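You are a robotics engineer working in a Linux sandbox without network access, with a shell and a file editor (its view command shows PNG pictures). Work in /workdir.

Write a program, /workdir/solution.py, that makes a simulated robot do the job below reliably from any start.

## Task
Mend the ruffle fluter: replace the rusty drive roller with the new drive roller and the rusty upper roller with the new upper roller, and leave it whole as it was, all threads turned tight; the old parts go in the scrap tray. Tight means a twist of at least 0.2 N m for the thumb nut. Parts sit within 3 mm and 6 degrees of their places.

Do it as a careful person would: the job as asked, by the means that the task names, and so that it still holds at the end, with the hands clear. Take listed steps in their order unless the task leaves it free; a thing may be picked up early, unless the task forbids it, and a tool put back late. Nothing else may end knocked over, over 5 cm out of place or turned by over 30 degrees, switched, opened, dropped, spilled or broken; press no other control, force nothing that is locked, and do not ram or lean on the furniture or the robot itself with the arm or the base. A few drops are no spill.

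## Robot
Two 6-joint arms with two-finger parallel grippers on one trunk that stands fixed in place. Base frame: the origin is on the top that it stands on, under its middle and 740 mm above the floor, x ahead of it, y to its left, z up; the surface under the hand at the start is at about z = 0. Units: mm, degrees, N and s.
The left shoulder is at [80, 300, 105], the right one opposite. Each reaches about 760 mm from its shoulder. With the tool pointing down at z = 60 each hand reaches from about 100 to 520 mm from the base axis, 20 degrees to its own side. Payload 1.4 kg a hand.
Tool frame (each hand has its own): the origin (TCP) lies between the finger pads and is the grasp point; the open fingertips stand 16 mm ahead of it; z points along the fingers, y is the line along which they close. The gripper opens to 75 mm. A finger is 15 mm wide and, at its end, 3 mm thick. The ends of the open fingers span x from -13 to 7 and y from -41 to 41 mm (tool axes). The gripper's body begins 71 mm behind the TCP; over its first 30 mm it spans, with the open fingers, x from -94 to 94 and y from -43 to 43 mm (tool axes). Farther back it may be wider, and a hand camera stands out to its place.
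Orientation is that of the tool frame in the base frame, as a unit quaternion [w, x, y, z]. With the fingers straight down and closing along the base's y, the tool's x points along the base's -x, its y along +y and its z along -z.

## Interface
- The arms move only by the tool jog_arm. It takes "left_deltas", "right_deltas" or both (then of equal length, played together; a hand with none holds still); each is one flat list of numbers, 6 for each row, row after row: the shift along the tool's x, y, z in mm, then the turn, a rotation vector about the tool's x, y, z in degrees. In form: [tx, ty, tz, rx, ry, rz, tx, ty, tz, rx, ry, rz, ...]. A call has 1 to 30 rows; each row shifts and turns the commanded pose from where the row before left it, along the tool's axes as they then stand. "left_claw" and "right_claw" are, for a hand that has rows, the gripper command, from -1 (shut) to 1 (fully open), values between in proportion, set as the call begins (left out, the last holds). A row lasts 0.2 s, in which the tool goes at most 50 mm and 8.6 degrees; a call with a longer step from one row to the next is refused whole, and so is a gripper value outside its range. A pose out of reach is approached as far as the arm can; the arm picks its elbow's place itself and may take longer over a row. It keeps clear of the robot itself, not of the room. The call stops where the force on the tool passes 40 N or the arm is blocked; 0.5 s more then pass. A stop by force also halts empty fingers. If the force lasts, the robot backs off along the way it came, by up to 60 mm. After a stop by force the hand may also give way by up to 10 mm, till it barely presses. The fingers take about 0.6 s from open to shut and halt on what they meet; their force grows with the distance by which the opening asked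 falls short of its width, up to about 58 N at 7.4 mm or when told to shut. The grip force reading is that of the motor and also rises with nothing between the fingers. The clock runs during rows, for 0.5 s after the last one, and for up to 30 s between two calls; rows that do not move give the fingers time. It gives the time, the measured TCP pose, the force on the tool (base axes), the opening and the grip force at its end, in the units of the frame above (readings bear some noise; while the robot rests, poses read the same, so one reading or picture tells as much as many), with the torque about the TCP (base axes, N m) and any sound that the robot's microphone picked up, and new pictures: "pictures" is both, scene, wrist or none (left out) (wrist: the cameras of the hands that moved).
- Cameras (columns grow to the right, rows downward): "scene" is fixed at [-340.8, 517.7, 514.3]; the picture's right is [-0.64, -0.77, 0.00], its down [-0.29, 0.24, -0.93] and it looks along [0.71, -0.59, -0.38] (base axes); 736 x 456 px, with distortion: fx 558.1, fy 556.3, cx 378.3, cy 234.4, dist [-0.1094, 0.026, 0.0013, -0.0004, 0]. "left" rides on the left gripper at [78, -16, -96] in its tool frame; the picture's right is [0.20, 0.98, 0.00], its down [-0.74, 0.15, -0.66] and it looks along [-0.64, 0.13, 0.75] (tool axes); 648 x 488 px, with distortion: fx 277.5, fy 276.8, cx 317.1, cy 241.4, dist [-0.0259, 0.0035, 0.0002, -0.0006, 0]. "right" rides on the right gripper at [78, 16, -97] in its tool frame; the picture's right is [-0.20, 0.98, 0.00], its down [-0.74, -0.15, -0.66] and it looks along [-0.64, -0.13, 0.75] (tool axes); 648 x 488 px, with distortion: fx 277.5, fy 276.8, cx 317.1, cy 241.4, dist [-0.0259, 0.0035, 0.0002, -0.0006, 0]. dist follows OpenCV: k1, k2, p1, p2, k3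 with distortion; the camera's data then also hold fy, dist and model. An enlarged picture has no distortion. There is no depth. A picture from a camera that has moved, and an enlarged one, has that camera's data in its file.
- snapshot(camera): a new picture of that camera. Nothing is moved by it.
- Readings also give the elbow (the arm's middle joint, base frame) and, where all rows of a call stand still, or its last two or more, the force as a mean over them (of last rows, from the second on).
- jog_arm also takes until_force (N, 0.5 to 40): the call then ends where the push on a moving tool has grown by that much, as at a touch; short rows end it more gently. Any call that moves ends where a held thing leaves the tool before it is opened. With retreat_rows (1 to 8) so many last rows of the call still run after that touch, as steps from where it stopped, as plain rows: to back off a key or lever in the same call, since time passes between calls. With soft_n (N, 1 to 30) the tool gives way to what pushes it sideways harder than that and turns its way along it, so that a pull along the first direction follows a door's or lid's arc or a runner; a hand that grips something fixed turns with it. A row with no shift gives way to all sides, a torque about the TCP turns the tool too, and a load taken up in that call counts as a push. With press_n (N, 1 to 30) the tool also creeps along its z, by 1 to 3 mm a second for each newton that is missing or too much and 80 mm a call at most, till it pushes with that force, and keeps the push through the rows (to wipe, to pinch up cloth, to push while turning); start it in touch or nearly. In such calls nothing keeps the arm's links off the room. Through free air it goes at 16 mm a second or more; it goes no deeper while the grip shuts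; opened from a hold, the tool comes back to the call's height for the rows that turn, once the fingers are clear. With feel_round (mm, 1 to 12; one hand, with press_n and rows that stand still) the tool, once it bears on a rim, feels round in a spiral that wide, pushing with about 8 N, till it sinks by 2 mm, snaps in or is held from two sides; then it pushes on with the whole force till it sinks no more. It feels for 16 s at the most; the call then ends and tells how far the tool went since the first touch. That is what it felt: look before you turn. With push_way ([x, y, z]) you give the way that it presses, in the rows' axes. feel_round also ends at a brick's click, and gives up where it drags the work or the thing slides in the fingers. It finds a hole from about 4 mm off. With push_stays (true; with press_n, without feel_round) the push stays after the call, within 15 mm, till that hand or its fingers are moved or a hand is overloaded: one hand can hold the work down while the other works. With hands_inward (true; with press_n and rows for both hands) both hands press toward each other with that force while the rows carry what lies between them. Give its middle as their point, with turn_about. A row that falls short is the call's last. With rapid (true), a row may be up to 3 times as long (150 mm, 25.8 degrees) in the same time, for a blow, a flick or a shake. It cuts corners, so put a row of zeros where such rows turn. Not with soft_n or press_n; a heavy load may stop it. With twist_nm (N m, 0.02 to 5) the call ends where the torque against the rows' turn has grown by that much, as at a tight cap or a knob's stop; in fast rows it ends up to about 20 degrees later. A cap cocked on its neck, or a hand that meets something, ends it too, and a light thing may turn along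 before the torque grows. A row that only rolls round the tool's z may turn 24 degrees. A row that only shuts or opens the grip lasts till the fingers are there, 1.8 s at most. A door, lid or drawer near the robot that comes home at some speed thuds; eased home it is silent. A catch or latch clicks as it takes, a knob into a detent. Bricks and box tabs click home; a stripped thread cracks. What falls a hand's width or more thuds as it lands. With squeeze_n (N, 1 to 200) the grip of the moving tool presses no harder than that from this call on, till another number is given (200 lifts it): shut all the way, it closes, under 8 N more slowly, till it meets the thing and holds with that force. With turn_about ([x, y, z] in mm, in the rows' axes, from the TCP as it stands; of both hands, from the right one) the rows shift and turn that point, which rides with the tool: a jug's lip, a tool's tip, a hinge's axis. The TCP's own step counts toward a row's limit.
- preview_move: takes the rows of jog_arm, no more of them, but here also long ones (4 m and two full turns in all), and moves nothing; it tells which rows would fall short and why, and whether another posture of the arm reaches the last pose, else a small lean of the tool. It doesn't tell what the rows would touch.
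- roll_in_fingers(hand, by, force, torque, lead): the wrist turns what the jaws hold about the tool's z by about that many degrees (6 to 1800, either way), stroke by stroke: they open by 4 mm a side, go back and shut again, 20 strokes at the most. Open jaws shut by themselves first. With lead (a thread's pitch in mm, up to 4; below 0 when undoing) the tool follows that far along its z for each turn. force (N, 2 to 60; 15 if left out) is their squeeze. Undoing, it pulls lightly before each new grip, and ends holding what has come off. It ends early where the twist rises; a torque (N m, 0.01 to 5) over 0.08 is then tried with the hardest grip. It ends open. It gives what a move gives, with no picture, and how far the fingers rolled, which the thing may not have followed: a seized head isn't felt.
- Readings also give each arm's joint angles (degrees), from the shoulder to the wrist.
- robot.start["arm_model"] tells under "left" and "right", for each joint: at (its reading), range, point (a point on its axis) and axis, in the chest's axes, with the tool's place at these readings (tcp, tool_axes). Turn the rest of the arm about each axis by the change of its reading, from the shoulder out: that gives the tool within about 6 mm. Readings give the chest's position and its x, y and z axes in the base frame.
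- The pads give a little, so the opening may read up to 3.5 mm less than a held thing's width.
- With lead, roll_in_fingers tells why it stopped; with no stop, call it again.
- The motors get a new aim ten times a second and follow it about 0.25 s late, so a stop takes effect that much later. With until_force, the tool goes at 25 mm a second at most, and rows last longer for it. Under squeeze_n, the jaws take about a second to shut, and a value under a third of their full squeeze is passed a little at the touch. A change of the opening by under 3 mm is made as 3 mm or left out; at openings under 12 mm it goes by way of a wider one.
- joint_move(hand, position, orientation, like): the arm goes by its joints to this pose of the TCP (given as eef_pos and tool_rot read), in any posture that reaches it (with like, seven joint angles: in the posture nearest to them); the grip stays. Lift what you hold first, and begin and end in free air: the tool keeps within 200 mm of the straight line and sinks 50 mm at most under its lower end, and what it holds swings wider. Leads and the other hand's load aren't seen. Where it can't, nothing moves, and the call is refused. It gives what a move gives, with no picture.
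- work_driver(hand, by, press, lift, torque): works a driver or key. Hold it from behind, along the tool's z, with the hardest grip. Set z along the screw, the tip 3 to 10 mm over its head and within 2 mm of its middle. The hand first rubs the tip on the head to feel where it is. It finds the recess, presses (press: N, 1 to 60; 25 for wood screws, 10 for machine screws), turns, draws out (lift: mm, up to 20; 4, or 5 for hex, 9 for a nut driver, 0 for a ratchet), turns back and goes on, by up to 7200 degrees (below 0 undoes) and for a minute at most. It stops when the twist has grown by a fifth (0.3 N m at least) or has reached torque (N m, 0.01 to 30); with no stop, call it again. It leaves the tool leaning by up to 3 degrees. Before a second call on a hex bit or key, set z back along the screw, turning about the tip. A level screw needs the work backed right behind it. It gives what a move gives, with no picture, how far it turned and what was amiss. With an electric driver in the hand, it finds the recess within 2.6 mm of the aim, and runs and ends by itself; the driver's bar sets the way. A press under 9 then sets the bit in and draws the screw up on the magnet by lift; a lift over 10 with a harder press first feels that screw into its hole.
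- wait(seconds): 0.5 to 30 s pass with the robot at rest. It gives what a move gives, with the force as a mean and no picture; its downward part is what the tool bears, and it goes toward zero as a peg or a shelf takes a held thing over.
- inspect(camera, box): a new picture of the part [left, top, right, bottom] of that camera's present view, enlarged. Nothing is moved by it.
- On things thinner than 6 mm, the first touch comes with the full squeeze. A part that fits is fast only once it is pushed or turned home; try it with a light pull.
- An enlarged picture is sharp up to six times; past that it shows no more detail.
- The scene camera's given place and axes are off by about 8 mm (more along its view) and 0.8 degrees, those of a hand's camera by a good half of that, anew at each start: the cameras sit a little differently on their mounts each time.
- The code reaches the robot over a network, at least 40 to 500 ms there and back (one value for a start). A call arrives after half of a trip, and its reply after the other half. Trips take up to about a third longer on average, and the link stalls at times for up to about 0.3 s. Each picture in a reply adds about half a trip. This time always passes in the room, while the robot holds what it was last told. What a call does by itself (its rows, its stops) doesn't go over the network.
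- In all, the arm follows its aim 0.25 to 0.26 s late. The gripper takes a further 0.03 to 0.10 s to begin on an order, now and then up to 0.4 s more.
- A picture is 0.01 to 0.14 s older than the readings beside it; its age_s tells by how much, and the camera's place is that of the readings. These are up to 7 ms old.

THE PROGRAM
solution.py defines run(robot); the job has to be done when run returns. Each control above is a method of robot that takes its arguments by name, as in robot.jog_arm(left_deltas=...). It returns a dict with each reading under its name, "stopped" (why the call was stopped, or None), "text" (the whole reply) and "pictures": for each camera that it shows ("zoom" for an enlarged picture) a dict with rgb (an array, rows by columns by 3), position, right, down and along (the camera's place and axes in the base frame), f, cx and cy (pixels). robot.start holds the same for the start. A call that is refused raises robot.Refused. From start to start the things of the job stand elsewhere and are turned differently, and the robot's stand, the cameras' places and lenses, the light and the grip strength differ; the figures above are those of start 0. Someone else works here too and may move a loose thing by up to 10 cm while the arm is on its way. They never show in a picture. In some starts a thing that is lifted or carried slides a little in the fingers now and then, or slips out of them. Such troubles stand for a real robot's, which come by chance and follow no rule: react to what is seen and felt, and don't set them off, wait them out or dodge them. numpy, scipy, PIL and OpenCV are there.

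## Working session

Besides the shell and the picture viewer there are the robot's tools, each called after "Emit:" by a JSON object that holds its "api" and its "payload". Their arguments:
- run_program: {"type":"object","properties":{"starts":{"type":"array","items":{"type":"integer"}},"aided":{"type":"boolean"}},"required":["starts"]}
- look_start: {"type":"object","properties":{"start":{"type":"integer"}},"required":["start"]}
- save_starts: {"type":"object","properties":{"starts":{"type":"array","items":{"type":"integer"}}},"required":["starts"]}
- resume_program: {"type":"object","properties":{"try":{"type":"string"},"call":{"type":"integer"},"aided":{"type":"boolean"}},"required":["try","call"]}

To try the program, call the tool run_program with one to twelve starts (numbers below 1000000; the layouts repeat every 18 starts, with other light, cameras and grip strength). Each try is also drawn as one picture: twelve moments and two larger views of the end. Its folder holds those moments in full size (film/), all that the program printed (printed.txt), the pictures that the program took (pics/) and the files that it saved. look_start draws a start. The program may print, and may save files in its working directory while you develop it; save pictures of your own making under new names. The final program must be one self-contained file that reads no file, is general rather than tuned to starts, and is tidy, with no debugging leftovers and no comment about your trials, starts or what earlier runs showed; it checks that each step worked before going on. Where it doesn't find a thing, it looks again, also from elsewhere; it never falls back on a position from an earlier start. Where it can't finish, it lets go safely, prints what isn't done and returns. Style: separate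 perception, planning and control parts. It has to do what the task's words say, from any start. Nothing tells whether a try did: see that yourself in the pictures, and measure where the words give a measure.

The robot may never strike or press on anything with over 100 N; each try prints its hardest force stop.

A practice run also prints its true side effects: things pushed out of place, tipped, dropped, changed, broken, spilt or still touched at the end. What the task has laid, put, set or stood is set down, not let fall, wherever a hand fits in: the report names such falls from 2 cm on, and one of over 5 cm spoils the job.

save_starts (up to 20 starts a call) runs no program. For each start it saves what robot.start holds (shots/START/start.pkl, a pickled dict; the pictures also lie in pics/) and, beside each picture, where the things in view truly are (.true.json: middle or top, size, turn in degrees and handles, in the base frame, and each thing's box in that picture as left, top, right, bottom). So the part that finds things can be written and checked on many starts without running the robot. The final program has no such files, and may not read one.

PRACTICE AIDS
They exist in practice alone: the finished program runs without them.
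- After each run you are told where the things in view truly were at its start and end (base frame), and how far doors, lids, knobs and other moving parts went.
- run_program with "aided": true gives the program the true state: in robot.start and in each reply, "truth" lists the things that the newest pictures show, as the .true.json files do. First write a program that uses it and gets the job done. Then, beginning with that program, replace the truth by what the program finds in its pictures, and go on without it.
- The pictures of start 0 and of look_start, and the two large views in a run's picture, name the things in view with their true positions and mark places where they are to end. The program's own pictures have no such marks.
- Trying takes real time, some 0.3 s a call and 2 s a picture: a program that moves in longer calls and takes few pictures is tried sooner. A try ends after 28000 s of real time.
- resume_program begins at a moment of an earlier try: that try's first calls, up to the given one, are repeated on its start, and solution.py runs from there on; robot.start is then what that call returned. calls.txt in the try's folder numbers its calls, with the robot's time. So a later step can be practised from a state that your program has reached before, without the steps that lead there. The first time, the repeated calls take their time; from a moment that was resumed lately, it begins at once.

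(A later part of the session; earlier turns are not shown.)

```bash
cd /workdir && cat src/c_vision.py src/d_scene.py
```

```text
# ================================================================ perception: finding them in pictures

Edges = namedtuple("Edges", "points pixels normals steps")
Match = namedtuple("Match", "pose covariance score count")


def camera_pose(picture):
    axes = np.c_[picture["right"], picture["down"], picture["along"]]
    return pose(picture["position"], Rotation.from_matrix(axes).as_matrix())


class View:
    """A picture without distortion. Points and poses given to it are in the camera's frame."""

    def __init__(self, picture):
        rgb = np.asarray(picture["rgb"])
        self.size = np.array(rgb.shape[1::-1])
        self.focal = picture["f"]
        self.centre = np.array([picture["cx"], picture["cy"]]) - 0.5
        if picture.get("dist") is not None:
            given, wanted = (np.array([[self.focal, 0, self.centre[0]], [0, fy, self.centre[1]], [0, 0, 1]])
                             for fy in (picture["fy"], self.focal))
            maps = cv2.initUndistortRectifyMap(given, np.asarray(picture["dist"], float), None, wanted,
                                               rgb.shape[1::-1], cv2.CV_32FC1)
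            rgb = cv2.remap(rgb, *maps, cv2.INTER_LINEAR, borderMode=cv2.BORDER_REPLICATE)
        self.rgb = rgb
        self.free = np.ones(rgb.shape[:2], np.uint8)
        self._blurred = {}

    def blurred(self, sigma):
        if sigma not in self._blurred:
            self._blurred[sigma] = cv2.GaussianBlur(shade(self.rgb), (0, 0), sigma)
        return self._blurred[sigma]

    def project(self, points):
        return self.focal * points[..., :2] / np.maximum(points[..., 2:], 1) + self.centre

    def rays(self, pixels):
        return np.c_[(pixels - self.centre) / self.focal, np.ones(len(pixels))]

    def shows(self, points):
        pixels = self.project(points)
        inside = (points[:, 2] > 15) & (pixels > 3).all(1) & (pixels < self.size - 4).all(1)
        column, row = np.clip(pixels, 0, self.size - 1).astype(int).T
        return inside & (self.free[row, column] > 0)

    def blot(self, mask, points):
        """Clears the part of a mask that the hull of the points covers."""
        corners = cv2.convexHull(self.project(points).clip(-1e4, 1e4).astype(np.int32))
        cv2.fillConvexPoly(mask, corners, 0)
        cv2.polylines(mask, [corners], True, 0, int(self.focal / 70))

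    def hide_gripper(self, tool, opening):
        for hull in [on_finger(hull, side, opening) for hull in FINGER_HULLS for side in (-1, 1)] + [GRIPPER_HULL]:
            self.blot(self.free, apply(tool, hull))


def sample(image, pixels):
    pixels = pixels.astype(np.float32)
    return cv2.remap(image, pixels[..., 0], pixels[..., 1], cv2.INTER_LINEAR, borderMode=cv2.BORDER_REPLICATE)


def cast(solids, rays, starts=((0, 0, 0),)):
    """For rays, by default from the camera: at what multiple of itself each meets a solid, and which (-1: none)."""
    nearest, hit = np.full(len(rays), np.inf), np.full(len(rays), -1)
    for index, solid in enumerate(solids):
        eye, way = apply(inverse(solid.pose), starts), rays @ solid.pose[:3, :3] + 1e-12
        low, high = (-solid.half - eye) / way, (solid.half - eye) / way
        enter, leave = np.minimum(low, high).max(1), np.maximum(low, high).min(1)
        if solid.round:
            a, b, c = ((u[:, :2] * v[:, :2]).sum(1) for u, v in ((way, way), (way, eye), (eye, eye)))
            root = np.sqrt(np.maximum(b * b - a * (c - solid.half[0] ** 2), 0))
            enter, leave = np.maximum(enter, (-b - root) / a), np.minimum(leave, (-b + root) / a)
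        closer = (enter < leave) & (enter > 0) & (enter < nearest)
        nearest[closer], hit[closer] = enter[closer], index
    return nearest, hit


def materials_hit(solids, hit):
    return np.array([solid.material for solid in solids] + [MATERIALS.index("table")])[hit]


def materials_seen(solids, rays, depth, hit):
    """What shows where cast rays end: the material there, or that which a mirror shows."""
    seen = materials_hit(solids, hit)
    dull = [solid for solid in solids if MATERIALS[solid.material] not in ("steel", "mirror")]
    mirrored = seen == MATERIALS.index("mirror")
    if mirrored.any():
        rays, normals = rays[mirrored], np.array([solids[index].pose[:3, 2] for index in hit[mirrored]])
        bounced = rays - 2 * normals * (rays * normals).sum(1, keepdims=True)
        seen[mirrored] = materials_hit(dull, cast(dull, bounced, rays * depth[mirrored, None])[1])
    return seen


def outline(solid, spacing):
    """Rows of (point on a contour of the solid, its tangent, the shift that its bevel causes)."""
    eye, half = inverse(solid.pose)[:3, 3], solid.half
    pieces = [np.zeros((0, 9))]

    def add_line(middle, axis, shift):
        count = max(2, int(2 * half[axis] / spacing))
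        rows = np.tile(np.r_[middle, np.eye(3)[axis], shift], (count, 1))
        rows[:, axis] = ((np.arange(count) + 0.5) / count * 2 - 1) * (half[axis] - solid.bevel)
        pieces.append(rows)

    if solid.round:
        angles = np.linspace(0, 2 * np.pi, max(20, int(2 * np.pi * half[0] / spacing)), endpoint=False)
        cos, sin, zero = np.cos(angles), np.sin(angles), 0 * angles
        opening = np.arccos(min(1, half[0] / np.hypot(eye[0], eye[1])))
        for side in (-1, 1):
            pieces.append(np.c_[np.c_[cos, sin, side + zero] * half, -sin, cos, zero, zero, zero, zero])
            angle = np.arctan2(eye[1], eye[0]) + side * opening
            add_line(half * (np.cos(angle), np.sin(angle), 0), 2, np.zeros(3))
    else:
        for axis in range(3):
            for signs in ((-1, -1), (-1, 1), (1, -1), (1, 1)):
                corner = np.insert(np.array(signs, float), axis, 0)
                if (corner * eye > half).sum() == 1:
                    out = unit(np.cross(np.eye(3)[axis], corner * half - eye))
                    out *= np.sign(out @ corner)
                    add_line(corner * half, axis, out * solid.bevel * (1 - out @ corner))
    rows = np.vstack(pieces).reshape(-1, 3, 3) @ solid.pose[:3, :3].T
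    rows[:, 0] += solid.pose[:3, 3]
    return rows


def normals_at(view, points, tangents):
    along = unit(view.project(points + 0.01 * tangents) - view.project(points))
    return np.c_[along[:, 1], -along[:, 0]]


def visible_edges(view, solids, others, spacing=2.0):
    """The contours of the solids that part two materials in this view, with the step in shade to expect."""
    outlines = [outline(solid, spacing) for solid in solids]
    owner = np.concatenate([np.full(len(rows), index) for index, rows in enumerate(outlines)])
    rows = np.vstack(outlines)
    shown = view.shows(rows[:, 0])
    owner, (points, tangents, shifts) = owner[shown], rows[shown].transpose(1, 0, 2)
    pixels, normals = view.project(points), normals_at(view, points, tangents)
    aside = normals * view.focal / points[:, 2:]
    everything = solids + others
    rays = np.vstack([points, view.rays(pixels - aside), view.rays(pixels + aside)])
    depth, hit = cast(everything, rays)
    before, after = materials_seen(everything, rays, depth, hit).reshape(3, -1)[1:]
    in_front = depth[:len(points)] > 1 - 0.4 / points[:, 2]
    keep = in_front & (before != after) & (hit.reshape(3, -1)[1:] == owner).any(0)
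    points = (points + shifts)[keep]
    return Edges(points, view.project(points), normals[keep], (SHADES[after] - SHADES[before])[keep])


def finger_edges(view, tool, opening):
    starts, ways = FINGER_OUTLINE[:-1], np.diff(FINGER_OUTLINE, axis=0)
    counts = np.maximum(3, np.linalg.norm(ways, axis=1) // 1.5).astype(int)
    line = np.vstack([start + way * ((np.arange(count) + 0.5) / count)[:, None]
                      for start, way, count in zip(starts, ways, counts)])
    points = apply(tool, np.vstack([on_finger(line, side, opening) for side in (-1, 1)]))
    tangents = np.vstack([np.repeat(ways, counts, 0) * (-side, -1, -side) for side in (-1, 1)]) @ tool[:3, :3].T
    shown = view.shows(points)
    points, tangents = points[shown], tangents[shown]
    steps = np.tile(SHADES[0] - SHADES[1], (len(points), 1))
    return Edges(points, view.project(points), normals_at(view, points, tangents), steps)


def edge_strength(gradients, steps, sigma):
    """How well the gradients (per pixel, across each edge) agree with the expected steps: 0 to 1."""
    along = np.einsum("nkc,nc->nk", gradients, unit(steps))
    agreement = np.clip(along / (np.linalg.norm(gradients, axis=2) + 1e-6), 0, 1)
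    return along * agreement ** 2 * 5 * np.hypot(sigma, 1) / np.linalg.norm(steps, axis=1)[:, None]


def edge_candidates(view, edges, reach):
    """Offsets (in pixels, along the normals) and weights of the steps found near each expected edge."""
    sigma = 1 if reach < 14 else 2
    offsets = np.arange(-reach - 2, reach + 3)
    line = sample(view.blurred(sigma), edges.pixels[:, None] + offsets[:, None] * edges.normals[:, None])
    strength = edge_strength((line[:, 2:] - line[:, :-2]) / 2, edges.steps, sigma)
    left, middle, right = strength[:, :-2], strength[:, 1:-1], strength[:, 2:]
    peak = (middle > left) & (middle >= right) & (middle > 0.15)
    fraction = np.where(peak, 0.5 * (left - right) / np.minimum(left + right - 2 * middle, -1e-9), 0)
    return offsets[2:-2] + fraction, np.where(peak, np.tanh(middle), 0)


def best_shift(view, edges_at, guess, reach):
    """Slides the outline across the picture, by up to reach mm, to where it meets the most edges."""
    edges = edges_at(guess)
    if len(edges.points) < 12:
        return guess, 0.0
    edges = Edges(*(field[::1 + len(field) // 250] for field in edges))
    scale = view.focal / np.median(edges.points[:, 2])
    sigma = max(1, round(scale * max(0.6, reach / 30)))
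    ticks = np.arange(0, reach * scale + sigma, 1.5 * sigma)
    shifts = np.stack(np.meshgrid(*[np.r_[-ticks[:0:-1], ticks]] * 2), -1).reshape(-1, 2)
    pixels = edges.pixels[:, None] + shifts
    across = sigma * edges.normals[:, None]
    gradients = (sample(view.blurred(sigma), pixels + across) - sample(view.blurred(sigma), pixels - across))
    scores = np.tanh(edge_strength(gradients / (2 * sigma), edges.steps, sigma)).mean(0)
    best = (scores * (1 - 0.1 * (shifts ** 2).sum(1) / (reach * scale) ** 2)).argmax()
    middle = edges.pixels.mean(0)
    return pose(rotation=swing(*view.rays(np.array([middle, middle + shifts[best]])))) @ guess, scores[best]


def refine(view, edges_at, start, prior, covariance, reaches):
    """Moves a pose till its edges lie on those of the picture, holding it to the prior as the covariance says."""
    stiffness, current = np.linalg.inv(covariance), start
    for reach in reaches:
        edges = edges_at(current)
        points, rows = edges.points, np.arange(len(edges.points))
        if len(points) < 12:
            return Match(prior, covariance, 0.0, len(points))
        scale = view.focal / np.median(points[:, 2])
        span = int(max(3, reach * scale))
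        offsets, weights = edge_candidates(view, edges, span)
        slope = np.c_[edges.normals, -(edges.normals * points[:, :2]).sum(1) / points[:, 2]]
        slope = slope * view.focal / points[:, 2:] @ current[:3, :3]
        jacobian = np.c_[slope, np.radians(np.cross(apply(inverse(current), points), slope))]
        drift, step = twist_of(inverse(prior) @ current), np.zeros(6)
        for width in np.geomspace(0.7 * span, max(1, 0.25 * span), 6):
            support = weights / (1 + ((offsets - (jacobian @ step)[:, None]) / width) ** 2) ** 2
            chosen = rows, support.argmax(1)
            weighted = jacobian.T * support[chosen] / (width ** 2 + (0.5 * scale) ** 2)
            information = weighted @ jacobian + stiffness
            step = np.linalg.solve(information, weighted @ offsets[chosen] - stiffness @ drift)
        current = current @ from_twist(step)
    agrees = (weights[chosen] > 0.2) & (np.abs(offsets[chosen] - jacobian @ step) < max(1.2, 0.7 * scale))
    return Match(current, np.linalg.inv(information), agrees.mean(), len(points))


def match(view, edges_at, prior, covariance):
    """The pose near the prior that explains the picture best; a doubtful prior is tried from several starts."""
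    points = edges_at(prior).points
    if len(points) < 12:
        return Match(prior, covariance, 0.0, len(points))
    lever = adjoint(inverse(pose(points.mean(0))) @ prior)[:2]
    doubt = np.sqrt(np.trace(lever @ covariance @ lever.T))
    reaches = (7, 5, 3, 2, 1.2) if doubt > 4 else (3.5, 2, 1.2)
    best = refine(view, edges_at, prior, prior, covariance, reaches)
    draws = np.random.default_rng(0).multivariate_normal(np.zeros(6), covariance, 6 if doubt > 4 else 2)
    for draw in [np.zeros(6), *draws]:
        if best.score > 0.88:
            break
        start = best_shift(view, edges_at, prior @ from_twist(draw), min(45, 2 + 3 * doubt))[0]
        found = refine(view, edges_at, start, prior, covariance, reaches)
        if found.score > best.score + 0.02:
            best = found
    return best


def edges_of(view, solids, others=()):
    return lambda where: visible_edges(view, placed(solids, where), list(others))


def colour_mask(view, material):
    """The pixels whose hue, with the colour cast taken out, is nearest to the material's."""
    shades = view.blurred(1)
    plain = (np.linalg.norm(shades[..., 1:], axis=2) < 0.6) & (shades[..., 0] > 4.2) & (view.free > 0)
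    cast_by_light = np.median(shades[plain], axis=0)[1:] - SHADES[0, 1:] if plain.sum() > 500 else 0
    distances = np.linalg.norm(shades[..., None, 1:] - cast_by_light - SHADES[:, 1:], axis=3)
    return np.isin(distances.argmin(2), [index for index, name in enumerate(MATERIALS) if name.startswith(material)])


def on_level(view, camera, pixels, height):
    """The bench points at a height that pixels show."""
    rays = view.rays(pixels) @ camera[:3, :3].T
    return camera[:3, 3] + rays * (height - camera[2, 3]) / np.minimum(rays[:, 2:], -1e-3)


def footprint(points):
    """The middle and the direction of the least rectangle round level points, as a pose on the bench top."""
    middle, (width, length), yaw = cv2.minAreaRect(points[:, :2].astype(np.float32))
    return flat(*middle, 0, (yaw + 90 * (width > length) + 90) % 180 - 90)


def patches(view, camera, material, area, known=()):
    """Outlines of the patches of a material that no known solid explains; the nearest in area comes first."""
    grid = np.stack(np.meshgrid(*map(np.arange, view.size)), -1).reshape(-1, 2)
    nearby = np.linalg.norm(on_level(view, camera, grid, 0) - camera[:3, 3], axis=1) < 650
    mask = view.free * (colour_mask(view, material) & nearby.reshape(view.free.shape))
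    for solid in placed(known, inverse(camera)):
        if MATERIALS[solid.material].startswith(material) and view.shows(corners_of(solid)).any():
            view.blot(mask, corners_of(solid))
    mask = cv2.morphologyEx(mask, cv2.MORPH_OPEN, np.ones((4, 4), np.uint8))
    mask = cv2.morphologyEx(mask, cv2.MORPH_CLOSE, np.ones((9, 9), np.uint8))
    outlines = [contour[:, 0] for contour in cv2.findContours(mask, cv2.RETR_EXTERNAL, cv2.CHAIN_APPROX_SIMPLE)[0]]
    shares = np.array([cv2.contourArea(on_level(view, camera, pixels, 20)[:, :2].astype(np.float32)) / area
                       for pixels in outlines])
    return [outlines[index] for index in np.argsort(np.abs(np.log(shares + 1e-6))) if 0.15 < shares[index] < 5]

# ================================================================ perception: the things of the job

HALF_TURN = flat(0, 0, 0, 180)
COMPASS = range(0, 360, 45)


class Thing:
    """Something on the bench and where it is believed to be (None: not seen yet)."""
    material, area = "black", 20000

    def __init__(self, name, solids, home=None):
        self.name, self.solids, self.home = name, solids, home
        corners = np.vstack([corners_of(solid) for solid in solids])
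        self.low, self.high = corners.min(0), corners.max(0)
        self.middle, self.size = (self.low + self.high) / 2, np.linalg.norm(self.high - self.low)
        self.holder, self.grip, self.last_rest = None, None, home
        self.dropped_at, self.askew = None, False

    @property
    def pose(self):
        return self.holder.tool @ self.grip if self.holder else self.last_rest

    @property
    def centre(self):
        return apply(self.pose, self.middle)

    def put(self, where):
        self.holder, self.grip, self.last_rest, self.dropped_at = None, None, where, None

    def lose(self):
        """It has to be looked for, beginning where it was last believed to be."""
        self.dropped_at, self.holder, self.grip = self.pose, None, None

    def corners(self, margin=0, where=None):
        return apply(self.pose if where is None else where, box_corners(self.low - margin, self.high + margin))

    def covers(self, point, margin=0):
        """Whether a point is straight over or under it."""
        local = apply(inverse(self.pose), point)
        return (np.abs(local - self.middle) < (self.high - self.low) / 2 + margin)[:2].all()

    def twins(self, where):
        """The poses that look the same."""
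        return [where, where @ HALF_TURN]

    def misfit(self, goal):
        """How far it is from a pose: mm and degrees."""
        offset = min((inverse(twin) @ self.pose for twin in self.twins(goal)), key=angle_of)
        return np.linalg.norm(offset[:3, 3]), angle_of(offset)

    def is_at(self, goal, shift, degrees):
        return np.less(self.misfit(goal), (shift, degrees)).all()

    def resting(self, yaw=0.0, tilt=(0, 0, 0)):
        """Its pose, so turned, when it rests on the bench with its middle over the origin."""
        where = flat(0, 0, 0, yaw) @ pose(rotation=turn(tilt)) @ pose(-self.middle)
        return raised(where, -min(bottom_of(solid) for solid in placed(self.solids, where)))

    def ways_to_lie(self):
        """How it may be found, if a patch of its colour runs along y."""
        return [self.resting()]

    def ways_to_leave(self):
        """How it may be set down for a change of grip."""
        return [flat(0, 0, 0, yaw) @ self.ways_to_lie()[0] for yaw in COMPASS]


class Stand(Thing):
    """Something that parts lie in."""

    def __init__(self, name, solids, material, area):
        super().__init__(name, solids)
        self.material, self.area = material, area

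    def ways_to_lie(self):
        return [self.resting(0), self.resting(90)]


class Yoke(Thing):
    material, area = "red", 5000
    width, entry = 16, STUD_TOP - POST_TOP

    def __init__(self):
        super().__init__("yoke", yoke_shape(), flat(0, 0, POST_TOP))

    def grasps(self):
        """Tool poses that take it, in its own frame; the best come first."""
        return [hand_down((0, 0, 18.5), 90, lean) @ pose((0, 0, -6)) for lean in (5, 10, 15, 20, 25, -5, -15)]


class Nut(Thing):
    material, area = "brass", 750
    width, entry = 25.5, STUD_TOP - PLATE_TOP
    LYING, TOPPLING = 75, 112

    def __init__(self, side):
        super().__init__(side + " thumb nut", nut_shape(), flat(*STUDS[side], PLATE_TOP))

    def twins(self, where):
        return [where @ flat(0, 0, 0, yaw) for yaw in range(0, 360, 15)]

    def misfit(self, goal):
        return np.linalg.norm(self.pose[:3, 3] - goal[:3, 3]), angle_between(self.pose[:3, 2], goal[:3, 2])

    def ways_to_lie(self):
        lying = [self.resting(yaw, (0, self.LYING, 0)) for yaw in COMPASS]
        return [self.resting(), self.resting(0, (0, 180, 0)), *lying]

    def ways_to_leave(self):
        tilted = [self.resting(yaw, (0, tilt, 0)) for tilt in (self.LYING, self.TOPPLING) for yaw in COMPASS]
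        return [self.resting(), *tilted]

    def grasps(self):
        """Grasps from above, for turning it; then slanted ones, for standing it up."""
        straight = [hand_down((0, 0, 29), 0, lean) @ pose((-0.5, 0, -11.5)) for lean in (3, 6, 9, 12, 15, 20)]
        slants = (42, -36, 48, 36, -30, -42, 60, -60, 75, -75, 90, -90, 140, -145)
        return straight + [pose((0, 0, 29), turn((0, -lean, 0))) @ hand_down((0, 0, 8)) for lean in slants]


class Roller(Thing):
    area, width = 4500, 28

    def __init__(self, rusty, drive):
        self.material, self.drive = "rust" if rusty else "steel", drive
        knob = ("rusty knob" if rusty else "black") if drive else None
        name = ("rusty " if rusty else "new ") + ("drive roller" if drive else "upper roller")
        super().__init__(name, roller_shape(self.material, knob), flat(0, 0, 52 if drive else 80))
        self.entry = POST_TOP + self.width / 2 - self.home[2, 3]
        if not rusty:
            self.put(None)

    def twins(self, where):
        return [where] if self.drive else [where, where @ HALF_TURN]

    def misfit(self, goal):
        tilt = min(angle_between(self.pose[:3, 1], twin[:3, 1]) for twin in self.twins(goal))
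        return np.linalg.norm(self.pose[:3, 3] - goal[:3, 3]), tilt

    def ways_to_lie(self):
        """The knob props up one end of a drive roller."""
        return [self.resting(yaw, (-3.4, 0, 0)) for yaw in (0, 180)] if self.drive else [self.resting()]

    def grasps(self):
        return [hand_down((0, shift, 0), yaw, lean) @ pose((0, 0, -6))
                for shift in (0, -20, 20) for lean in (10, 14, 18, 22, 3) for yaw in (90, -90)]


class Scene:
    def __init__(self):
        self.frame = Thing("frame", frame_shape(), np.eye(4))
        self.tray = Stand("scrap tray", tray_shape(), "blue", 55000)
        self.cradle = Stand("cradle", cradle_shape(), "wood", 25000)
        self.yoke, self.nuts = Yoke(), [Nut(side) for side in STUDS]
        self.rusty_drive, self.rusty_upper = Roller(True, True), Roller(True, False)
        self.new_drive, self.new_upper = Roller(False, True), Roller(False, False)
        self.things = [self.frame, self.tray, self.cradle, self.yoke, *self.nuts,
                       self.rusty_drive, self.rusty_upper, self.new_drive, self.new_upper]

    def known(self):
        return [thing for thing in self.things if thing.pose is not None and thing.dropped_at is None]

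    def fluter(self):
        """The frame and the parts that sit in it."""
        return [thing for thing in self.known()
                if thing.home is not None and not thing.holder and thing.is_at(thing.home, 8, 5)]

    def stand_of(self, part):
        """The tray or the cradle, if a part last lay in it."""
        for stand in (self.tray, self.cradle):
            if stand.pose is not None and part.last_rest is not None and part is not stand:
                if stand.covers(apply(part.last_rest, part.middle)):
                    return stand
        return None

    def update(self, thing, where):
        """Notes where a thing rests; what lies in it has moved along."""
        for part in self.things:
            if self.stand_of(part) is thing and not part.holder:
                motions = [twin @ inverse(thing.pose) for twin in thing.twins(where)]
                part.last_rest = min(motions, key=angle_of) @ part.last_rest
        thing.put(where)

    def solids(self, things):
        return [solid for thing in things for solid in placed(thing.solids, thing.pose)]

    def solids_besides(self, things):
        return self.solids([thing for thing in self.known() if thing not in things])
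```

```bash
cd /workdir && cat src/e_kin.py src/f_eye.py src/g_plan.py
```

```text
# ================================================================ perception: where the hands are

JOINTS = [0, 1, 3, 4, 5, 6]


def reading_pose(reply, hand):
    w, x, y, z = reply[hand + "_tool_rot"]
    return pose(reply[hand + "_eef_pos"], Rotation.from_quat([x, y, z, w]).as_matrix())


class Chain:
    """An arm as its readings describe it, in the robot's base frame."""

    def __init__(self, start, hand):
        model, chest = start["arm_model"][hand], np.array(start["chest position"])
        self.rest = np.array(model["at"])[JOINTS]
        self.low, self.high = np.array(model["range"])[JOINTS].T
        self.points = np.array(model["point"])[JOINTS] + chest
        self.axes = unit(np.array(model["axis"])[JOINTS])
        self.tool = pose(model["tcp"] + chest, Rotation.from_matrix(np.array(model["tool_axes"]).T).as_matrix())

    def forward(self, angles):
        """The tool's pose, and its twist (in its own axes) for a degree of each joint."""
        link, twists = np.eye(4), []
        for point, axis, angle in zip(self.points, self.axes, angles - self.rest):
            twists.append(adjoint(link @ pose(point)) @ np.r_[0, 0, 0, axis])
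            link = link @ pose(point) @ pose(rotation=turn(axis * angle)) @ pose(-point)
        tool = link @ self.tool
        return tool, adjoint(inverse(tool)) @ np.array(twists).T

    def solve(self, target, angles):
        """The joint angles for a tool pose, starting from the given ones; limits are not applied."""
        for _ in range(40):
            tool, jacobian = self.forward(angles)
            step = np.linalg.lstsq(jacobian, twist_of(inverse(tool) @ target), rcond=None)[0]
            angles = angles + step / max(1, np.abs(step).max() / 20)
            if np.abs(step).max() < 0.003:
                break
        return (angles + 180) % 360 - 180

    def margin(self, angles):
        return min((angles - self.low).min(), (self.high - angles).min())


class Belief:
    """Where a tool truly is on the bench, given its readings: a Kalman filter fed by pictures.

    The state holds an offset and a play for each joint, a shift of the arm's foot with its turn about z,
    and a shift of the tool.
    """

    def __init__(self, chain, bench):
        self.chain, self.base = chain, inverse(bench)
        self.state = np.zeros(19)
        self.covariance = spread(*[1.8] * 6, *[0.15] * 6, 20, 20, 8, 5, 2, 2, 2)
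        self.slack = np.zeros(6)

    def _parts(self, state):
        offsets = state[:6] + state[6:12] * self.slack
        return flat(*state[12:16]) @ self.base, offsets, pose(state[16:])

    @property
    def robot_frame(self):
        return self._parts(self.state)[0]

    def tool(self, angles, state=None):
        foot, offsets, tip = self._parts(self.state if state is None else state)
        return foot @ self.chain.forward(angles + offsets)[0] @ tip

    def angles(self, target, near):
        foot, offsets, tip = self._parts(self.state)
        return self.chain.solve(inverse(foot) @ target @ inverse(tip), near + offsets) - offsets

    def sensitivity(self, angles):
        back = inverse(self.tool(angles))
        return np.array([twist_of(back @ self.tool(angles, self.state + 0.01 * step)) / 0.01
                         for step in np.eye(len(self.state))]).T

    def moved(self, change):
        self.slack = np.clip(self.slack + change / 0.3, -1, 1)
        travel = np.abs(change)
        self.loosen(np.sqrt(0.07 ** 2 * np.minimum(travel, 1) + 0.025 ** 2 * travel))

    def loosen(self, degrees):
        self.covariance[:6, :6] += spread(*degrees * np.ones(6))

    def learn(self, lever, expected, innovation, remaining):
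        """Takes in a fit that moved a pose by innovation and cut its covariance from expected to remaining."""
        gain = self.covariance @ lever.T @ np.linalg.inv(expected)
        self.state = self.state + gain @ innovation
        self.covariance = self.covariance - gain @ (expected - remaining) @ gain.T


# ================================================================ perception: the camera on a wrist

GOOD_FIT = 0.5
FIXED = spread(*[0.05] * 6)
Sighting = namedtuple("Sighting", "match where lever expected")


def looseness(where, shift, yaw, rise=0.3, tilt=0.2):
    """Covariance, in the frame of a bench pose, of a thing that can slide and turn on its support."""
    lever = adjoint(pose(rotation=where[:3, :3].T))
    return lever @ spread(shift, shift, rise, tilt, tilt, yaw) @ lever.T


def best_of(sightings):
    return max(sightings, key=lambda sighting: sighting.match.score, default=None)


class Eye:
    """Takes pictures from where its arm stands, and corrects the scene and the arm's belief by them."""

    def __init__(self, robot, arm, scene):
        self.robot, self.arm, self.scene = robot, arm, scene
        picture = robot.start["pictures"][arm.hand]
        self.wide = View(picture)
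        self.given_mount = inverse(camera_pose(picture)) @ reading_pose(robot.start, arm.hand)
        self.mount = self.given_mount

    @property
    def camera(self):
        return self.arm.tool @ inverse(self.mount)

    def look(self, points=None):
        """A picture, enlarged to the given bench points where there are any."""
        hand = self.arm.hand
        if points is None:
            picture = self.robot.snapshot(camera=hand)["pictures"][hand]
        else:
            picture = self.robot.inspect(camera=hand, box=self._box_round(points))["pictures"]["zoom"]
        self.arm.read(camera_pose(picture) @ self.given_mount)
        view = View(picture)
        view.hide_gripper(self.mount, self.arm.opening)
        return view

    def _box_round(self, points):
        whole = self.wide.size
        pixels = np.clip(self.wide.project(apply(inverse(self.camera), points)), 0, whole)
        size = whole * np.clip((np.ptp(pixels, axis=0) / whole).max() * 1.1, 1 / 6, 1)
        corner = np.clip((pixels.min(0) + pixels.max(0) - size) / 2, 0, whole - size)
        return [int(value) for value in (*corner, *(corner + size))]

    def calibrate(self):
        """Finds how the camera sits on its mount from the outline of the fingers. Tells whether it could."""
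        opening = self.arm.opening
        tips = [on_finger(FINGER_OUTLINE, side, opening + 30) for side in (-1, 1)]
        view = self.look(apply(self.arm.tool, np.vstack(tips + [[(20, 0, 30)]])))
        view.free[:] = 1
        lever = adjoint(inverse(self.given_mount))
        found = match(view, lambda tool: finger_edges(view, tool, opening), self.given_mount,
                      lever @ spread(3.5, 3.5, 5, 0.3, 0.3, 0.3) @ lever.T)
        if found.score > 0.7:
            self.mount = found.pose
        return found.score > 0.7

    def fit(self, view, solids, where, looseness, others):
        """Fits solids near a bench pose, allowing for their looseness and for the doubt about the arm."""
        belief, to_camera = self.arm.belief, inverse(self.camera)
        lever = -adjoint(inverse(where) @ self.arm.tool) @ belief.sensitivity(self.arm.angles)
        expected = lever @ belief.covariance @ lever.T + looseness
        found = match(view, edges_of(view, solids, placed(others, to_camera)), to_camera @ where, expected)
        return Sighting(found, where, lever, expected)

    def accept(self, sighting):
        """Corrects the belief by a fit, and returns the bench pose of what was fitted."""
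        innovation = twist_of(inverse(sighting.where) @ self.camera @ sighting.match.pose)
        self.arm.belief.learn(sighting.lever, sighting.expected, innovation, sighting.match.covariance)
        return self.camera @ sighting.match.pose

    def anchor(self, view=None):
        """Corrects the belief by the sight of the bolted-down fluter. Tells whether that was seen."""
        parts = self.scene.fluter()
        sighting = self.fit(view or self.look(), self.scene.solids(parts), np.eye(4), FIXED,
                            self.scene.solids_besides(parts))
        if sighting.match.score >= GOOD_FIT:
            self.accept(sighting)
        return sighting.match.score >= GOOD_FIT

    def find_fluter(self):
        """Ties a belief that knows only the robot's frame to the bench. Tells whether it could."""
        arm, yoke, view = self.arm, self.scene.yoke, self.look()
        camera = self.camera
        for pixels in patches(view, camera, yoke.material, 2 * yoke.area)[:4]:
            arm.belief = Belief(arm.chain, footprint(on_level(view, camera, pixels, yoke.centre[2] + 4)))
            if self.anchor(view):
                return True
        arm.belief = Belief(arm.chain, np.eye(4))
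        return False

    def spot(self, thing, shift, yaw, rise=0.3, tilt=0.2, good=GOOD_FIT):
        """Looks at a thing where it is believed to rest. Tells whether it is there."""
        if thing.askew:
            rise, tilt = max(rise, 2), max(tilt, 2)
        sighting = self.fit(self.look(thing.corners(4 + shift)), thing.solids, thing.pose,
                            looseness(thing.pose, shift, yaw, rise, tilt), self.scene.solids_besides([thing]))
        if sighting.match.score >= good:
            self.scene.update(thing, self.accept(sighting))
        return sighting.match.score >= good

    def gauge(self, thing):
        """Measures how a held thing lies between the fingers, where it may have slid. Tells whether it could."""
        view = self.look(thing.corners(10))
        lever = adjoint(inverse(thing.grip) @ pose((0, 0, 8)))
        others = placed(self.scene.solids_besides([thing]), inverse(self.camera))
        best = None
        for slide, swivel in ((2.5, 3), (6, 10)):
            found = match(view, edges_of(view, thing.solids, others), self.mount @ thing.grip,
                          lever @ spread(slide, 0.6, slide, 0.6, swivel, 0.6) @ lever.T)
            if best is None or found.score > best.score + 0.03:
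                best = found
            if best.score > 0.78:
                break
        if best.score >= GOOD_FIT:
            thing.grip = inverse(self.mount) @ best.pose
        return best.score >= GOOD_FIT

    def guesses(self, view, thing, pixels):
        """Poses of a thing that would give a patch: on the bench top, or on top of something else."""
        def lying_at(height):
            place = footprint(on_level(view, self.camera, pixels, height + thing.resting()[2, 3] + thing.middle[2]))
            return [raised(place, height) @ way for way in thing.ways_to_lie()]

        found = lying_at(0)
        if not isinstance(thing, Stand):
            for support, height in ((self.scene.frame, POST_TOP), (self.scene.cradle, 25)):
                if support.pose is not None and support.covers(lying_at(height)[0][:3, 3], 10):
                    found += lying_at(height)
        return found

    def sight(self, thing):
        """Looks for a thing all over the view: where it has been, and at patches of its colour. Tells whether it is there."""
        view, others = self.look(), self.scene.solids_besides([thing])
        self.anchor(view)
        haunts = [where for where in (thing.last_rest, thing.dropped_at, thing.home) if where is not None]
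        groups = [[where] for where in haunts if view.shows(apply(inverse(self.camera), thing.corners(0, where))).any()]
        groups += [self.guesses(view, thing, pixels)
                   for pixels in patches(view, self.camera, thing.material, thing.area, others)[:3]]
        play = (0.3, 0.2) if isinstance(thing, Stand) else (4, 5)
        sightings = []
        for guesses in groups:
            view = self.look(thing.corners(20, guesses[0]))
            sightings += [self.fit(view, thing.solids, guess, looseness(guess, 0.05 * thing.size + 3, 8, *play), others)
                          for guess in guesses]
        best = best_of(sighting for sighting in sightings if self._has_room(thing, sighting, others))
        if best is None or best.match.score < GOOD_FIT + 0.1:
            return False
        self.scene.update(thing, self.accept(best))
        thing.askew = not isinstance(thing, Stand)
        return True

    def _has_room(self, thing, sighting, others):
        """Whether a fitted thing is neither under the bench top nor inside something else."""
        solids = placed(thing.solids, self.camera @ sighting.match.pose)
        inside = gaps(np.array([solid.pose[:3, 3] for solid in solids]), others).min() < -3.5
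        return min(map(bottom_of, solids)) > -10 and (isinstance(thing, Stand) or not inside)

    def sort_out_cradle(self):
        """Finds which of the new rollers lies where in the cradle, and which way round."""
        scene = self.scene
        view, rollers = self.look(scene.cradle.corners(10)), (scene.new_drive, scene.new_upper)

        def score(places):
            solids = [solid for roller, place in zip(rollers, places) for solid in placed(roller.solids, place)]
            return self.fit(view, solids, np.eye(4), FIXED, scene.solids([scene.cradle])).match.score

        ways = [[cradle @ flat(x, 0, 35, yaw) for x in (-40, 40)]
                for cradle in scene.cradle.twins(scene.cradle.pose) for yaw in (0, 180)]
        for roller, place in zip(rollers, max(ways, key=score)):
            roller.put(place)


# ================================================================ planning: grips, strokes and free places

Plan = namedtuple("Plan", "arm grasp goal final")
MAST_RADIUS, ARM_FOOT_RADIUS = 32, 70
FINGER_ROOM = 10


def turned_about(axis, tool, degrees, rise=0.0):
    """A tool pose turned about the upright line through a point."""
    return flat(axis[0], axis[1], rise, degrees) @ flat(-axis[0], -axis[1]) @ tool


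def stroke_limits(arm, axis, tool):
    """How far, clockwise and anticlockwise, the tool can swing about a stud."""
    limits = []
    for way in (-1, 1):
        degrees = 30
        while degrees < 90 and arm.reaches(turned_about(axis, tool, way * (degrees + 10))):
            degrees += 10
        limits.append(way * degrees)
    return limits


def wrist_turn(arm, tool):
    return abs((yaw_of(tool) - arm.bearing(tool[:3, 3]) + 180) % 360 - 180)


def clear_height(part, where):
    """How far a part has to rise straight up from a pose before it is free of the fluter."""
    in_fluter = np.linalg.norm(where[:2, 3] - part.home[:2, 3]) < 15
    return max(0, part.home[2, 3] + part.entry + 5 - where[2, 3]) if in_fluter else 0


class Planner:
    """Chooses hands, grasps and places. Where there is no choice with room to spare, it accepts less leeway."""

    def __init__(self, scene, arms):
        self.scene, self.arms = scene, arms

    def nearest_arms(self, *places):
        return sorted(self.arms, key=lambda arm: max(np.linalg.norm(place[:2] - arm.foot[:2]) for place in places))

    def robot_body(self, berth=0):
        """The mast and the arms' feet, with a berth round them."""
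        mast = peg(*self.arms[0].belief.robot_frame[:2, 3], (0, 300), 2 * (MAST_RADIUS + berth), "black")
        return [mast] + [peg(*arm.foot[:2], (0, 300), 2 * (ARM_FOOT_RADIUS + berth), "black") for arm in self.arms]

    # ---- grasps

    def has_room(self, tool, opening, obstacles, leeway):
        local = hand_points(opening)
        points, wanted = apply(tool, local), 1 + 0.07 * (16 - local[:, 2]) + leeway
        return (points[:, 2] >= wanted).all() and (gaps(points, obstacles) >= wanted).all()

    def handiest(self, arm, part, poses, grasp, leeway):
        """Of poses of a part, that in which the arm can hold it so with the least turned wrist; None if there is none."""
        obstacles = self.robot_body() + self.scene.solids_besides([part])
        for where in sorted(poses, key=lambda where: wrist_turn(arm, where @ grasp)):
            tool = where @ grasp
            lean = angle_between(tool[:3, 2], np.array([0, 0, -1.0]))
            if lean > (27 if clear_height(part, where) else 52) or abs(tool[2, 1]) > 0.25 or wrist_turn(arm, tool) > 130:
                continue
            if leeway >= 0 and arm.has_balked_near(tool):
                continue
            if arm.reaches(tool) and arm.reaches(raised(tool, max(15, clear_height(part, where)))):
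                if self.has_room(tool, part.width + 2 * FINGER_ROOM, obstacles + placed(part.solids, where), leeway):
                    return where
        return None

    def transfer(self, part, goals):
        """The first move that takes a part toward one of the goals; the nearer arm and the best grasp come first."""
        for leeway in (0, -4, -10):
            plan = self._route(part, goals, leeway)
            if plan:
                return plan
        raise Trouble(f"no hand can take the {part.name} where it has to go")

    def _route(self, part, goals, leeway):
        """Searches back from the goals, through places where the grip can be changed, to where the part is."""
        grasps = part.grasps()
        holds = [(arm, index) for arm in self.nearest_arms(part.centre, goals[0][:3, 3]) for index in range(len(grasps))]
        stations = [[part.pose], goals]

        @lru_cache(None)
        def held_at(station, arm, index):
            poses = [twin for where in stations[station] for twin in part.twins(where)]
            return self.handiest(arm, part, poses, grasps[index], leeway)

        def link(start, end):
            return next((hold for hold in holds if held_at(start, *hold) is not None
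                         and held_at(end, *hold) is not None), None)

        queue = [1]
        for end in queue:
            hold = link(0, end)
            if hold:
                offset = inverse(part.pose) @ held_at(0, *hold)
                return Plan(hold[0], offset @ grasps[hold[1]], held_at(end, *hold) @ inverse(offset), end == 1)
            if all(held_at(0, *hold) is None for hold in holds):
                return None
            if end == 1:
                stations += [[where] for where in self.resting_places(part)]
            queue += [start for start in range(2, len(stations)) if start not in queue and link(start, end)]
        return None

    def reachable_with(self, arm, part, goals):
        """The first of the goals that a held part can be taken to as it lies in the hand; None if there is none."""
        for leeway in (0, -4, -10):
            for goal in goals:
                where = self.handiest(arm, part, part.twins(goal), inverse(part.grip), leeway)
                if where is not None:
                    return where
        return None

    # ---- places

    def free_place(self, radii, wish, obstacles):
        """A roomy place for something of these half sizes, on the robot's side of the fluter and near a wish."""
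        rim = np.array([(x * radii[0], y * radii[1], 3) for x in (-1, 0, 1) for y in np.linspace(-1, 1, 7)])
        places = np.array([(x, y, 0) for x in range(-190, -70, 10) for y in range(-280, 281, 10)], float)
        room = gaps((places[:, None] + rim).reshape(-1, 3), obstacles + self.robot_body(65))
        room = np.minimum(room.reshape(len(places), -1).min(1), 35)
        return flat(*places[np.argmax(room - 0.1 * np.linalg.norm(places[:, :2] - wish, axis=1))])

    def parking_places(self):
        """Where the yoke and the nuts wait while the rollers are changed."""
        middle = self.arms[0].belief.robot_frame[1, 3] / 2
        places, obstacles = {}, self.scene.solids(self.scene.known())
        for part in (self.scene.yoke, *self.scene.nuts):
            places[part] = self.free_place(part.high, (-115, middle + 1.9 * part.home[1, 3]), obstacles)
            obstacles += placed(part.solids, places[part])
        return places

    def resting_places(self, part):
        """Poses in which a part can be left for a while."""
        obstacles, poses = self.scene.solids_besides([part]), []
        for side in (1, -1):
            place = self.free_place(part.high * (1, 1, 0) + 15, (-115, 100 * side), obstacles)
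            poses += [place @ way for way in part.ways_to_leave()
                      if gaps(part.corners(0, place @ way) * (1, 1, 0) + (0, 0, 3), obstacles).min() > 5]
        return poses

    def tray_places(self, roller):
        """The rollers lie side by side in the tray, slanted so that the wrist has turn to spare."""
        tray = self.scene.tray
        along = tray.pose @ (HALF_TURN if abs(yaw_of(tray.pose)) > 90 else np.eye(4)) @ flat(0, 0, 4, -15)
        others = self.scene.solids_besides([roller, tray])
        line = np.array([(0, y, 14) for y in range(-90, 91, 15)])
        places = [along @ flat(x * (-1 if roller.drive else 1), 0) for x in (32, -32, 55, -55, 0)]
        places.sort(key=lambda place: -min(gaps(apply(place, line), others).min(), 35))
        return [places[0] @ way for way in roller.ways_to_lie()]

    def lookouts(self, near):
        """Arms and tool poses for looking at a bench point, and then round it."""
        for offset, aside in [((0, 0), 0), ((0, 0), 60), ((0, 0), -60), ((0, 130), 20), ((0, -130), -20),
                              ((-100, 0), 40), ((100, 0), -40), ((-60, 240), 0), ((-60, -240), 0)]:
            point = np.array([near[0] + offset[0], near[1] + offset[1], 20])
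            for arm in self.nearest_arms(point):
                tool = self._lookout(arm, point, aside)
                if tool is not None and self.has_room(tool, FULL_OPENING, self.robot_body(), 10):
                    yield arm, tool
                    break

    def _lookout(self, arm, point, aside):
        """A tool pose that has a point in the part of the camera's view which the fingers leave free."""
        tool = hand_down((point[0], point[1], 190), arm.bearing(point) + aside, 8)
        for _ in range(2):
            camera, ray = tool @ inverse(arm.eye.mount), tool[:3, :3] @ turn((0, -19, 0))[:, 2]
            target = camera[:3, 3] + ray * (point[2] - camera[2, 3]) / ray[2]
            try:
                tool = arm.leaned(hand_down(tool[:3, 3] + (point - target) * (1, 1, 0), arm.bearing(point) + aside, 8))
            except Trouble:
                return None
        return tool
```

```bash
cd /workdir && cat src/h_arm.py
```

```text
# ================================================================ control: one arm

FRICTION_LAG = np.array([0.33, 0.66, 0.48, 0.58, 0.42, 0.44])
FULL_OPENING, EMPTY_OPENING = 75.0, 8.0
CRUISE_HEIGHT = 180


def rows_between(start, end, rapid):
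    """The fewest rows for jog_arm that lead from one pose to another."""
    twist = twist_of(inverse(start) @ end)
    count = int(max(np.linalg.norm(twist[:3]) / 49, np.linalg.norm(twist[3:]) / (25 if rapid else 8.5))) + 1
    poses = [from_twist(twist * step / count) for step in range(count + 1)]
    return [twist_of(inverse(a) @ b) for a, b in zip(poses, poses[1:])]


def line_between(start, end, stride):
    twist = twist_of(inverse(start) @ end)
    count = int(max(np.linalg.norm(twist[:3]) / stride, np.linalg.norm(twist[3:]) / 6)) + 1
    return [start @ from_twist(twist * step / count) for step in range(1, count + 1)]


class Arm:
    def __init__(self, robot, hand, scene):
        self.robot, self.hand = robot, hand
        self.side = 1 if hand == "left" else -1
        self.chain = Chain(robot.start, hand)
        self.belief = Belief(self.chain, np.eye(4))
        self.eye = Eye(robot, self, scene)
        self.angles = self.chain.rest.copy()
        self.note(robot.start)
        self.command = self.angles.copy()
        self.balks = []

    # ---- readings

    def note(self, reply):
        self.opening = reply[self.hand + "_opening"]
        self.read(reading_pose(reply, self.hand))
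        return reply

    def read(self, tool):
        angles = self.chain.solve(tool, self.angles)
        self.belief.moved(angles - self.angles)
        self.angles = angles

    @property
    def tool(self):
        return self.belief.tool(self.angles)

    def holds(self, width):
        return abs(self.opening - width) < 4

    def steady_twist(self):
        """The torque on the tool about the upright, as a mean at rest."""
        return self.note(self.robot.wait(seconds=0.5))[self.hand + "_ft_torque"][2]

    # ---- reach

    @property
    def foot(self):
        return apply(self.belief.robot_frame, self.chain.points[0])

    def bearing(self, point):
        """The azimuth of a point as seen from the arm's foot."""
        return np.degrees(np.arctan2(point[1] - self.foot[1], point[0] - self.foot[0]))

    def angles_for(self, target):
        return self.belief.angles(target, self.chain.rest)

    def reaches(self, target, margin=2.5):
        angles = self.angles_for(target)
        miss = np.abs(twist_of(inverse(self.belief.tool(angles)) @ target)).max()
        return self.chain.margin(angles) >= margin and miss < 0.1

    def leaned(self, target):
        """The target, leaning outward no more than the wrist needs to reach it."""
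        bearing = np.radians(self.bearing(target[:3, 3]))
        for lean in range(0, 60, 2):
            rotation = turn(lean * np.array([np.sin(bearing), -np.cos(bearing), 0]))
            candidate = pose(target[:3, 3], rotation @ target[:3, :3])
            if self.reaches(candidate, 1.5):
                return candidate
        raise Trouble("a place is out of reach")

    def has_balked_near(self, target):
        """Whether the arm has failed to get to a like pose before."""
        return any(np.linalg.norm(balk[:3, 3] - target[:3, 3]) < 60 and angle_of(inverse(balk) @ target) < 25
                   for balk in self.balks)

    # ---- motion

    def jog(self, rows, **options):
        options[self.hand + "_deltas"] = [float(value) for row in rows for value in row]
        return self.note(self.robot.jog_arm(**options))

    def follow(self, path, **options):
        """Commands the joints through a path. Returns why it was stopped, if it was."""
        path = [np.clip(angles, self.chain.low + 0.6, self.chain.high - 0.6) for angles in path]
        tools = [self.chain.forward(angles)[0] for angles in [self.command, *path]]
        rows = [row for a, b in zip(tools, tools[1:]) for row in rows_between(a, b, options.get("rapid"))]
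        for first in range(0, len(rows), 30):
            reply = self.jog(rows[first:first + 30], **options)
            if reply["stopped"] or "out of reach" in reply["text"]:
                self.command = self.angles.copy()
                return reply["stopped"] or "out of reach"
        self.command = path[-1]
        return None

    def _drag(self, path, touching=False, **options):
        """Takes the joints through a path, with the command running ahead of them by their friction.

        In free air, whatever else then lies between command and joints is put down to load or drift.
        """
        commands, lead = [], self.command - self.angles
        for before, after in zip([self.angles, *path], path):
            lead = np.clip(lead + 3 * (after - before), -FRICTION_LAG, FRICTION_LAG)
            commands.append(after + lead)
        had_hold = self.opening > EMPTY_OPENING
        stopped = self.follow(commands, **options)
        if stopped and had_hold and self.opening < EMPTY_OPENING:
            raise Trouble(f"a part slipped from the {self.hand} hand")
        if stopped and not touching and np.abs(path[-1] - self.angles).max() > 1.5:
            self.balks.append(self.belief.tool(path[-1]))
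            raise Trouble(f"the {self.hand} arm was held up")
        if not stopped and not touching:
            self.command = self.angles + lead + np.clip(0.6 * (self.command - self.angles - lead), -0.3, 0.3)
        return stopped

    def _joint_path(self, poses, start):
        path = [start]
        for target in poses:
            path.append(self.belief.angles(target, path[-1]))
        return path[1:]

    def sweep(self, poses, **options):
        """Takes the tool through bench poses, one for each row."""
        return self._drag(self._joint_path(poses, self.angles), **options)

    def move(self, target, stride=12.0, **options):
        """Takes the tool along a line to a bench pose, so many mm in a row."""
        return self.sweep(line_between(self.tool, target, stride), **options)

    def travel(self, target):
        """Takes the tool to a bench pose: up, across above everything on the bench, and down."""
        here = self.tool
        shift = twist_of(inverse(here) @ target)
        if np.linalg.norm(target[:2, 3] - here[:2, 3]) < 15 and np.linalg.norm(shift[3:]) < 20:
            return self.move(target, 20)
        up, over = (self.leaned(raised(end, max(0, CRUISE_HEIGHT - end[2, 3]))) for end in (here, target))
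        path = self._joint_path(line_between(here, up, 25), self.angles)
        change = self.angles_for(over) - path[-1]
        count = int(np.abs(change / (4, 5, 6, 7, 7, 7.5)).max()) + 1
        path += [path[-1] + change * step / count for step in range(1, count + 1)]
        return self._drag(path + self._joint_path(line_between(over, target, 22), path[-1]))

    def rise(self, height):
        self.move(self.leaned(raised(self.tool, height)), 15)

    def nudge(self, motion):
        """Moves the command by a small motion in the bench frame, whatever holds the tool back."""
        return self.follow([self.belief.angles(motion @ self.belief.tool(self.command), self.command)])

    def relax(self):
        """Stops pressing on whatever the tool touches."""
        return self.follow([self.angles])

    def settle(self, target, within, tries=4):
        """Works the tool through the joints' friction onto a target in free air."""
        for _ in range(tries):
            shift = (target[:3, 3] - self.tool[:3, 3]) * (1, 1, 0.5)
            if max(np.linalg.norm(shift), angle_of(inverse(self.tool) @ target) / 0.8) < within:
                return
            change = self.angles_for(target) - self.angles
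            if np.abs(change).max() > 1.2:
                self.move(target)
            else:
                self.follow([self.command + 0.9 * change])
                self.command = self.angles + np.clip(self.command - self.angles, -1.8 * FRICTION_LAG, 1.8 * FRICTION_LAG)

    def grip(self, opening):
        claw = float(np.clip(2 * opening / FULL_OPENING - 1, -1, 1))
        self.jog([np.zeros(6)], **{self.hand + "_claw": claw})
```

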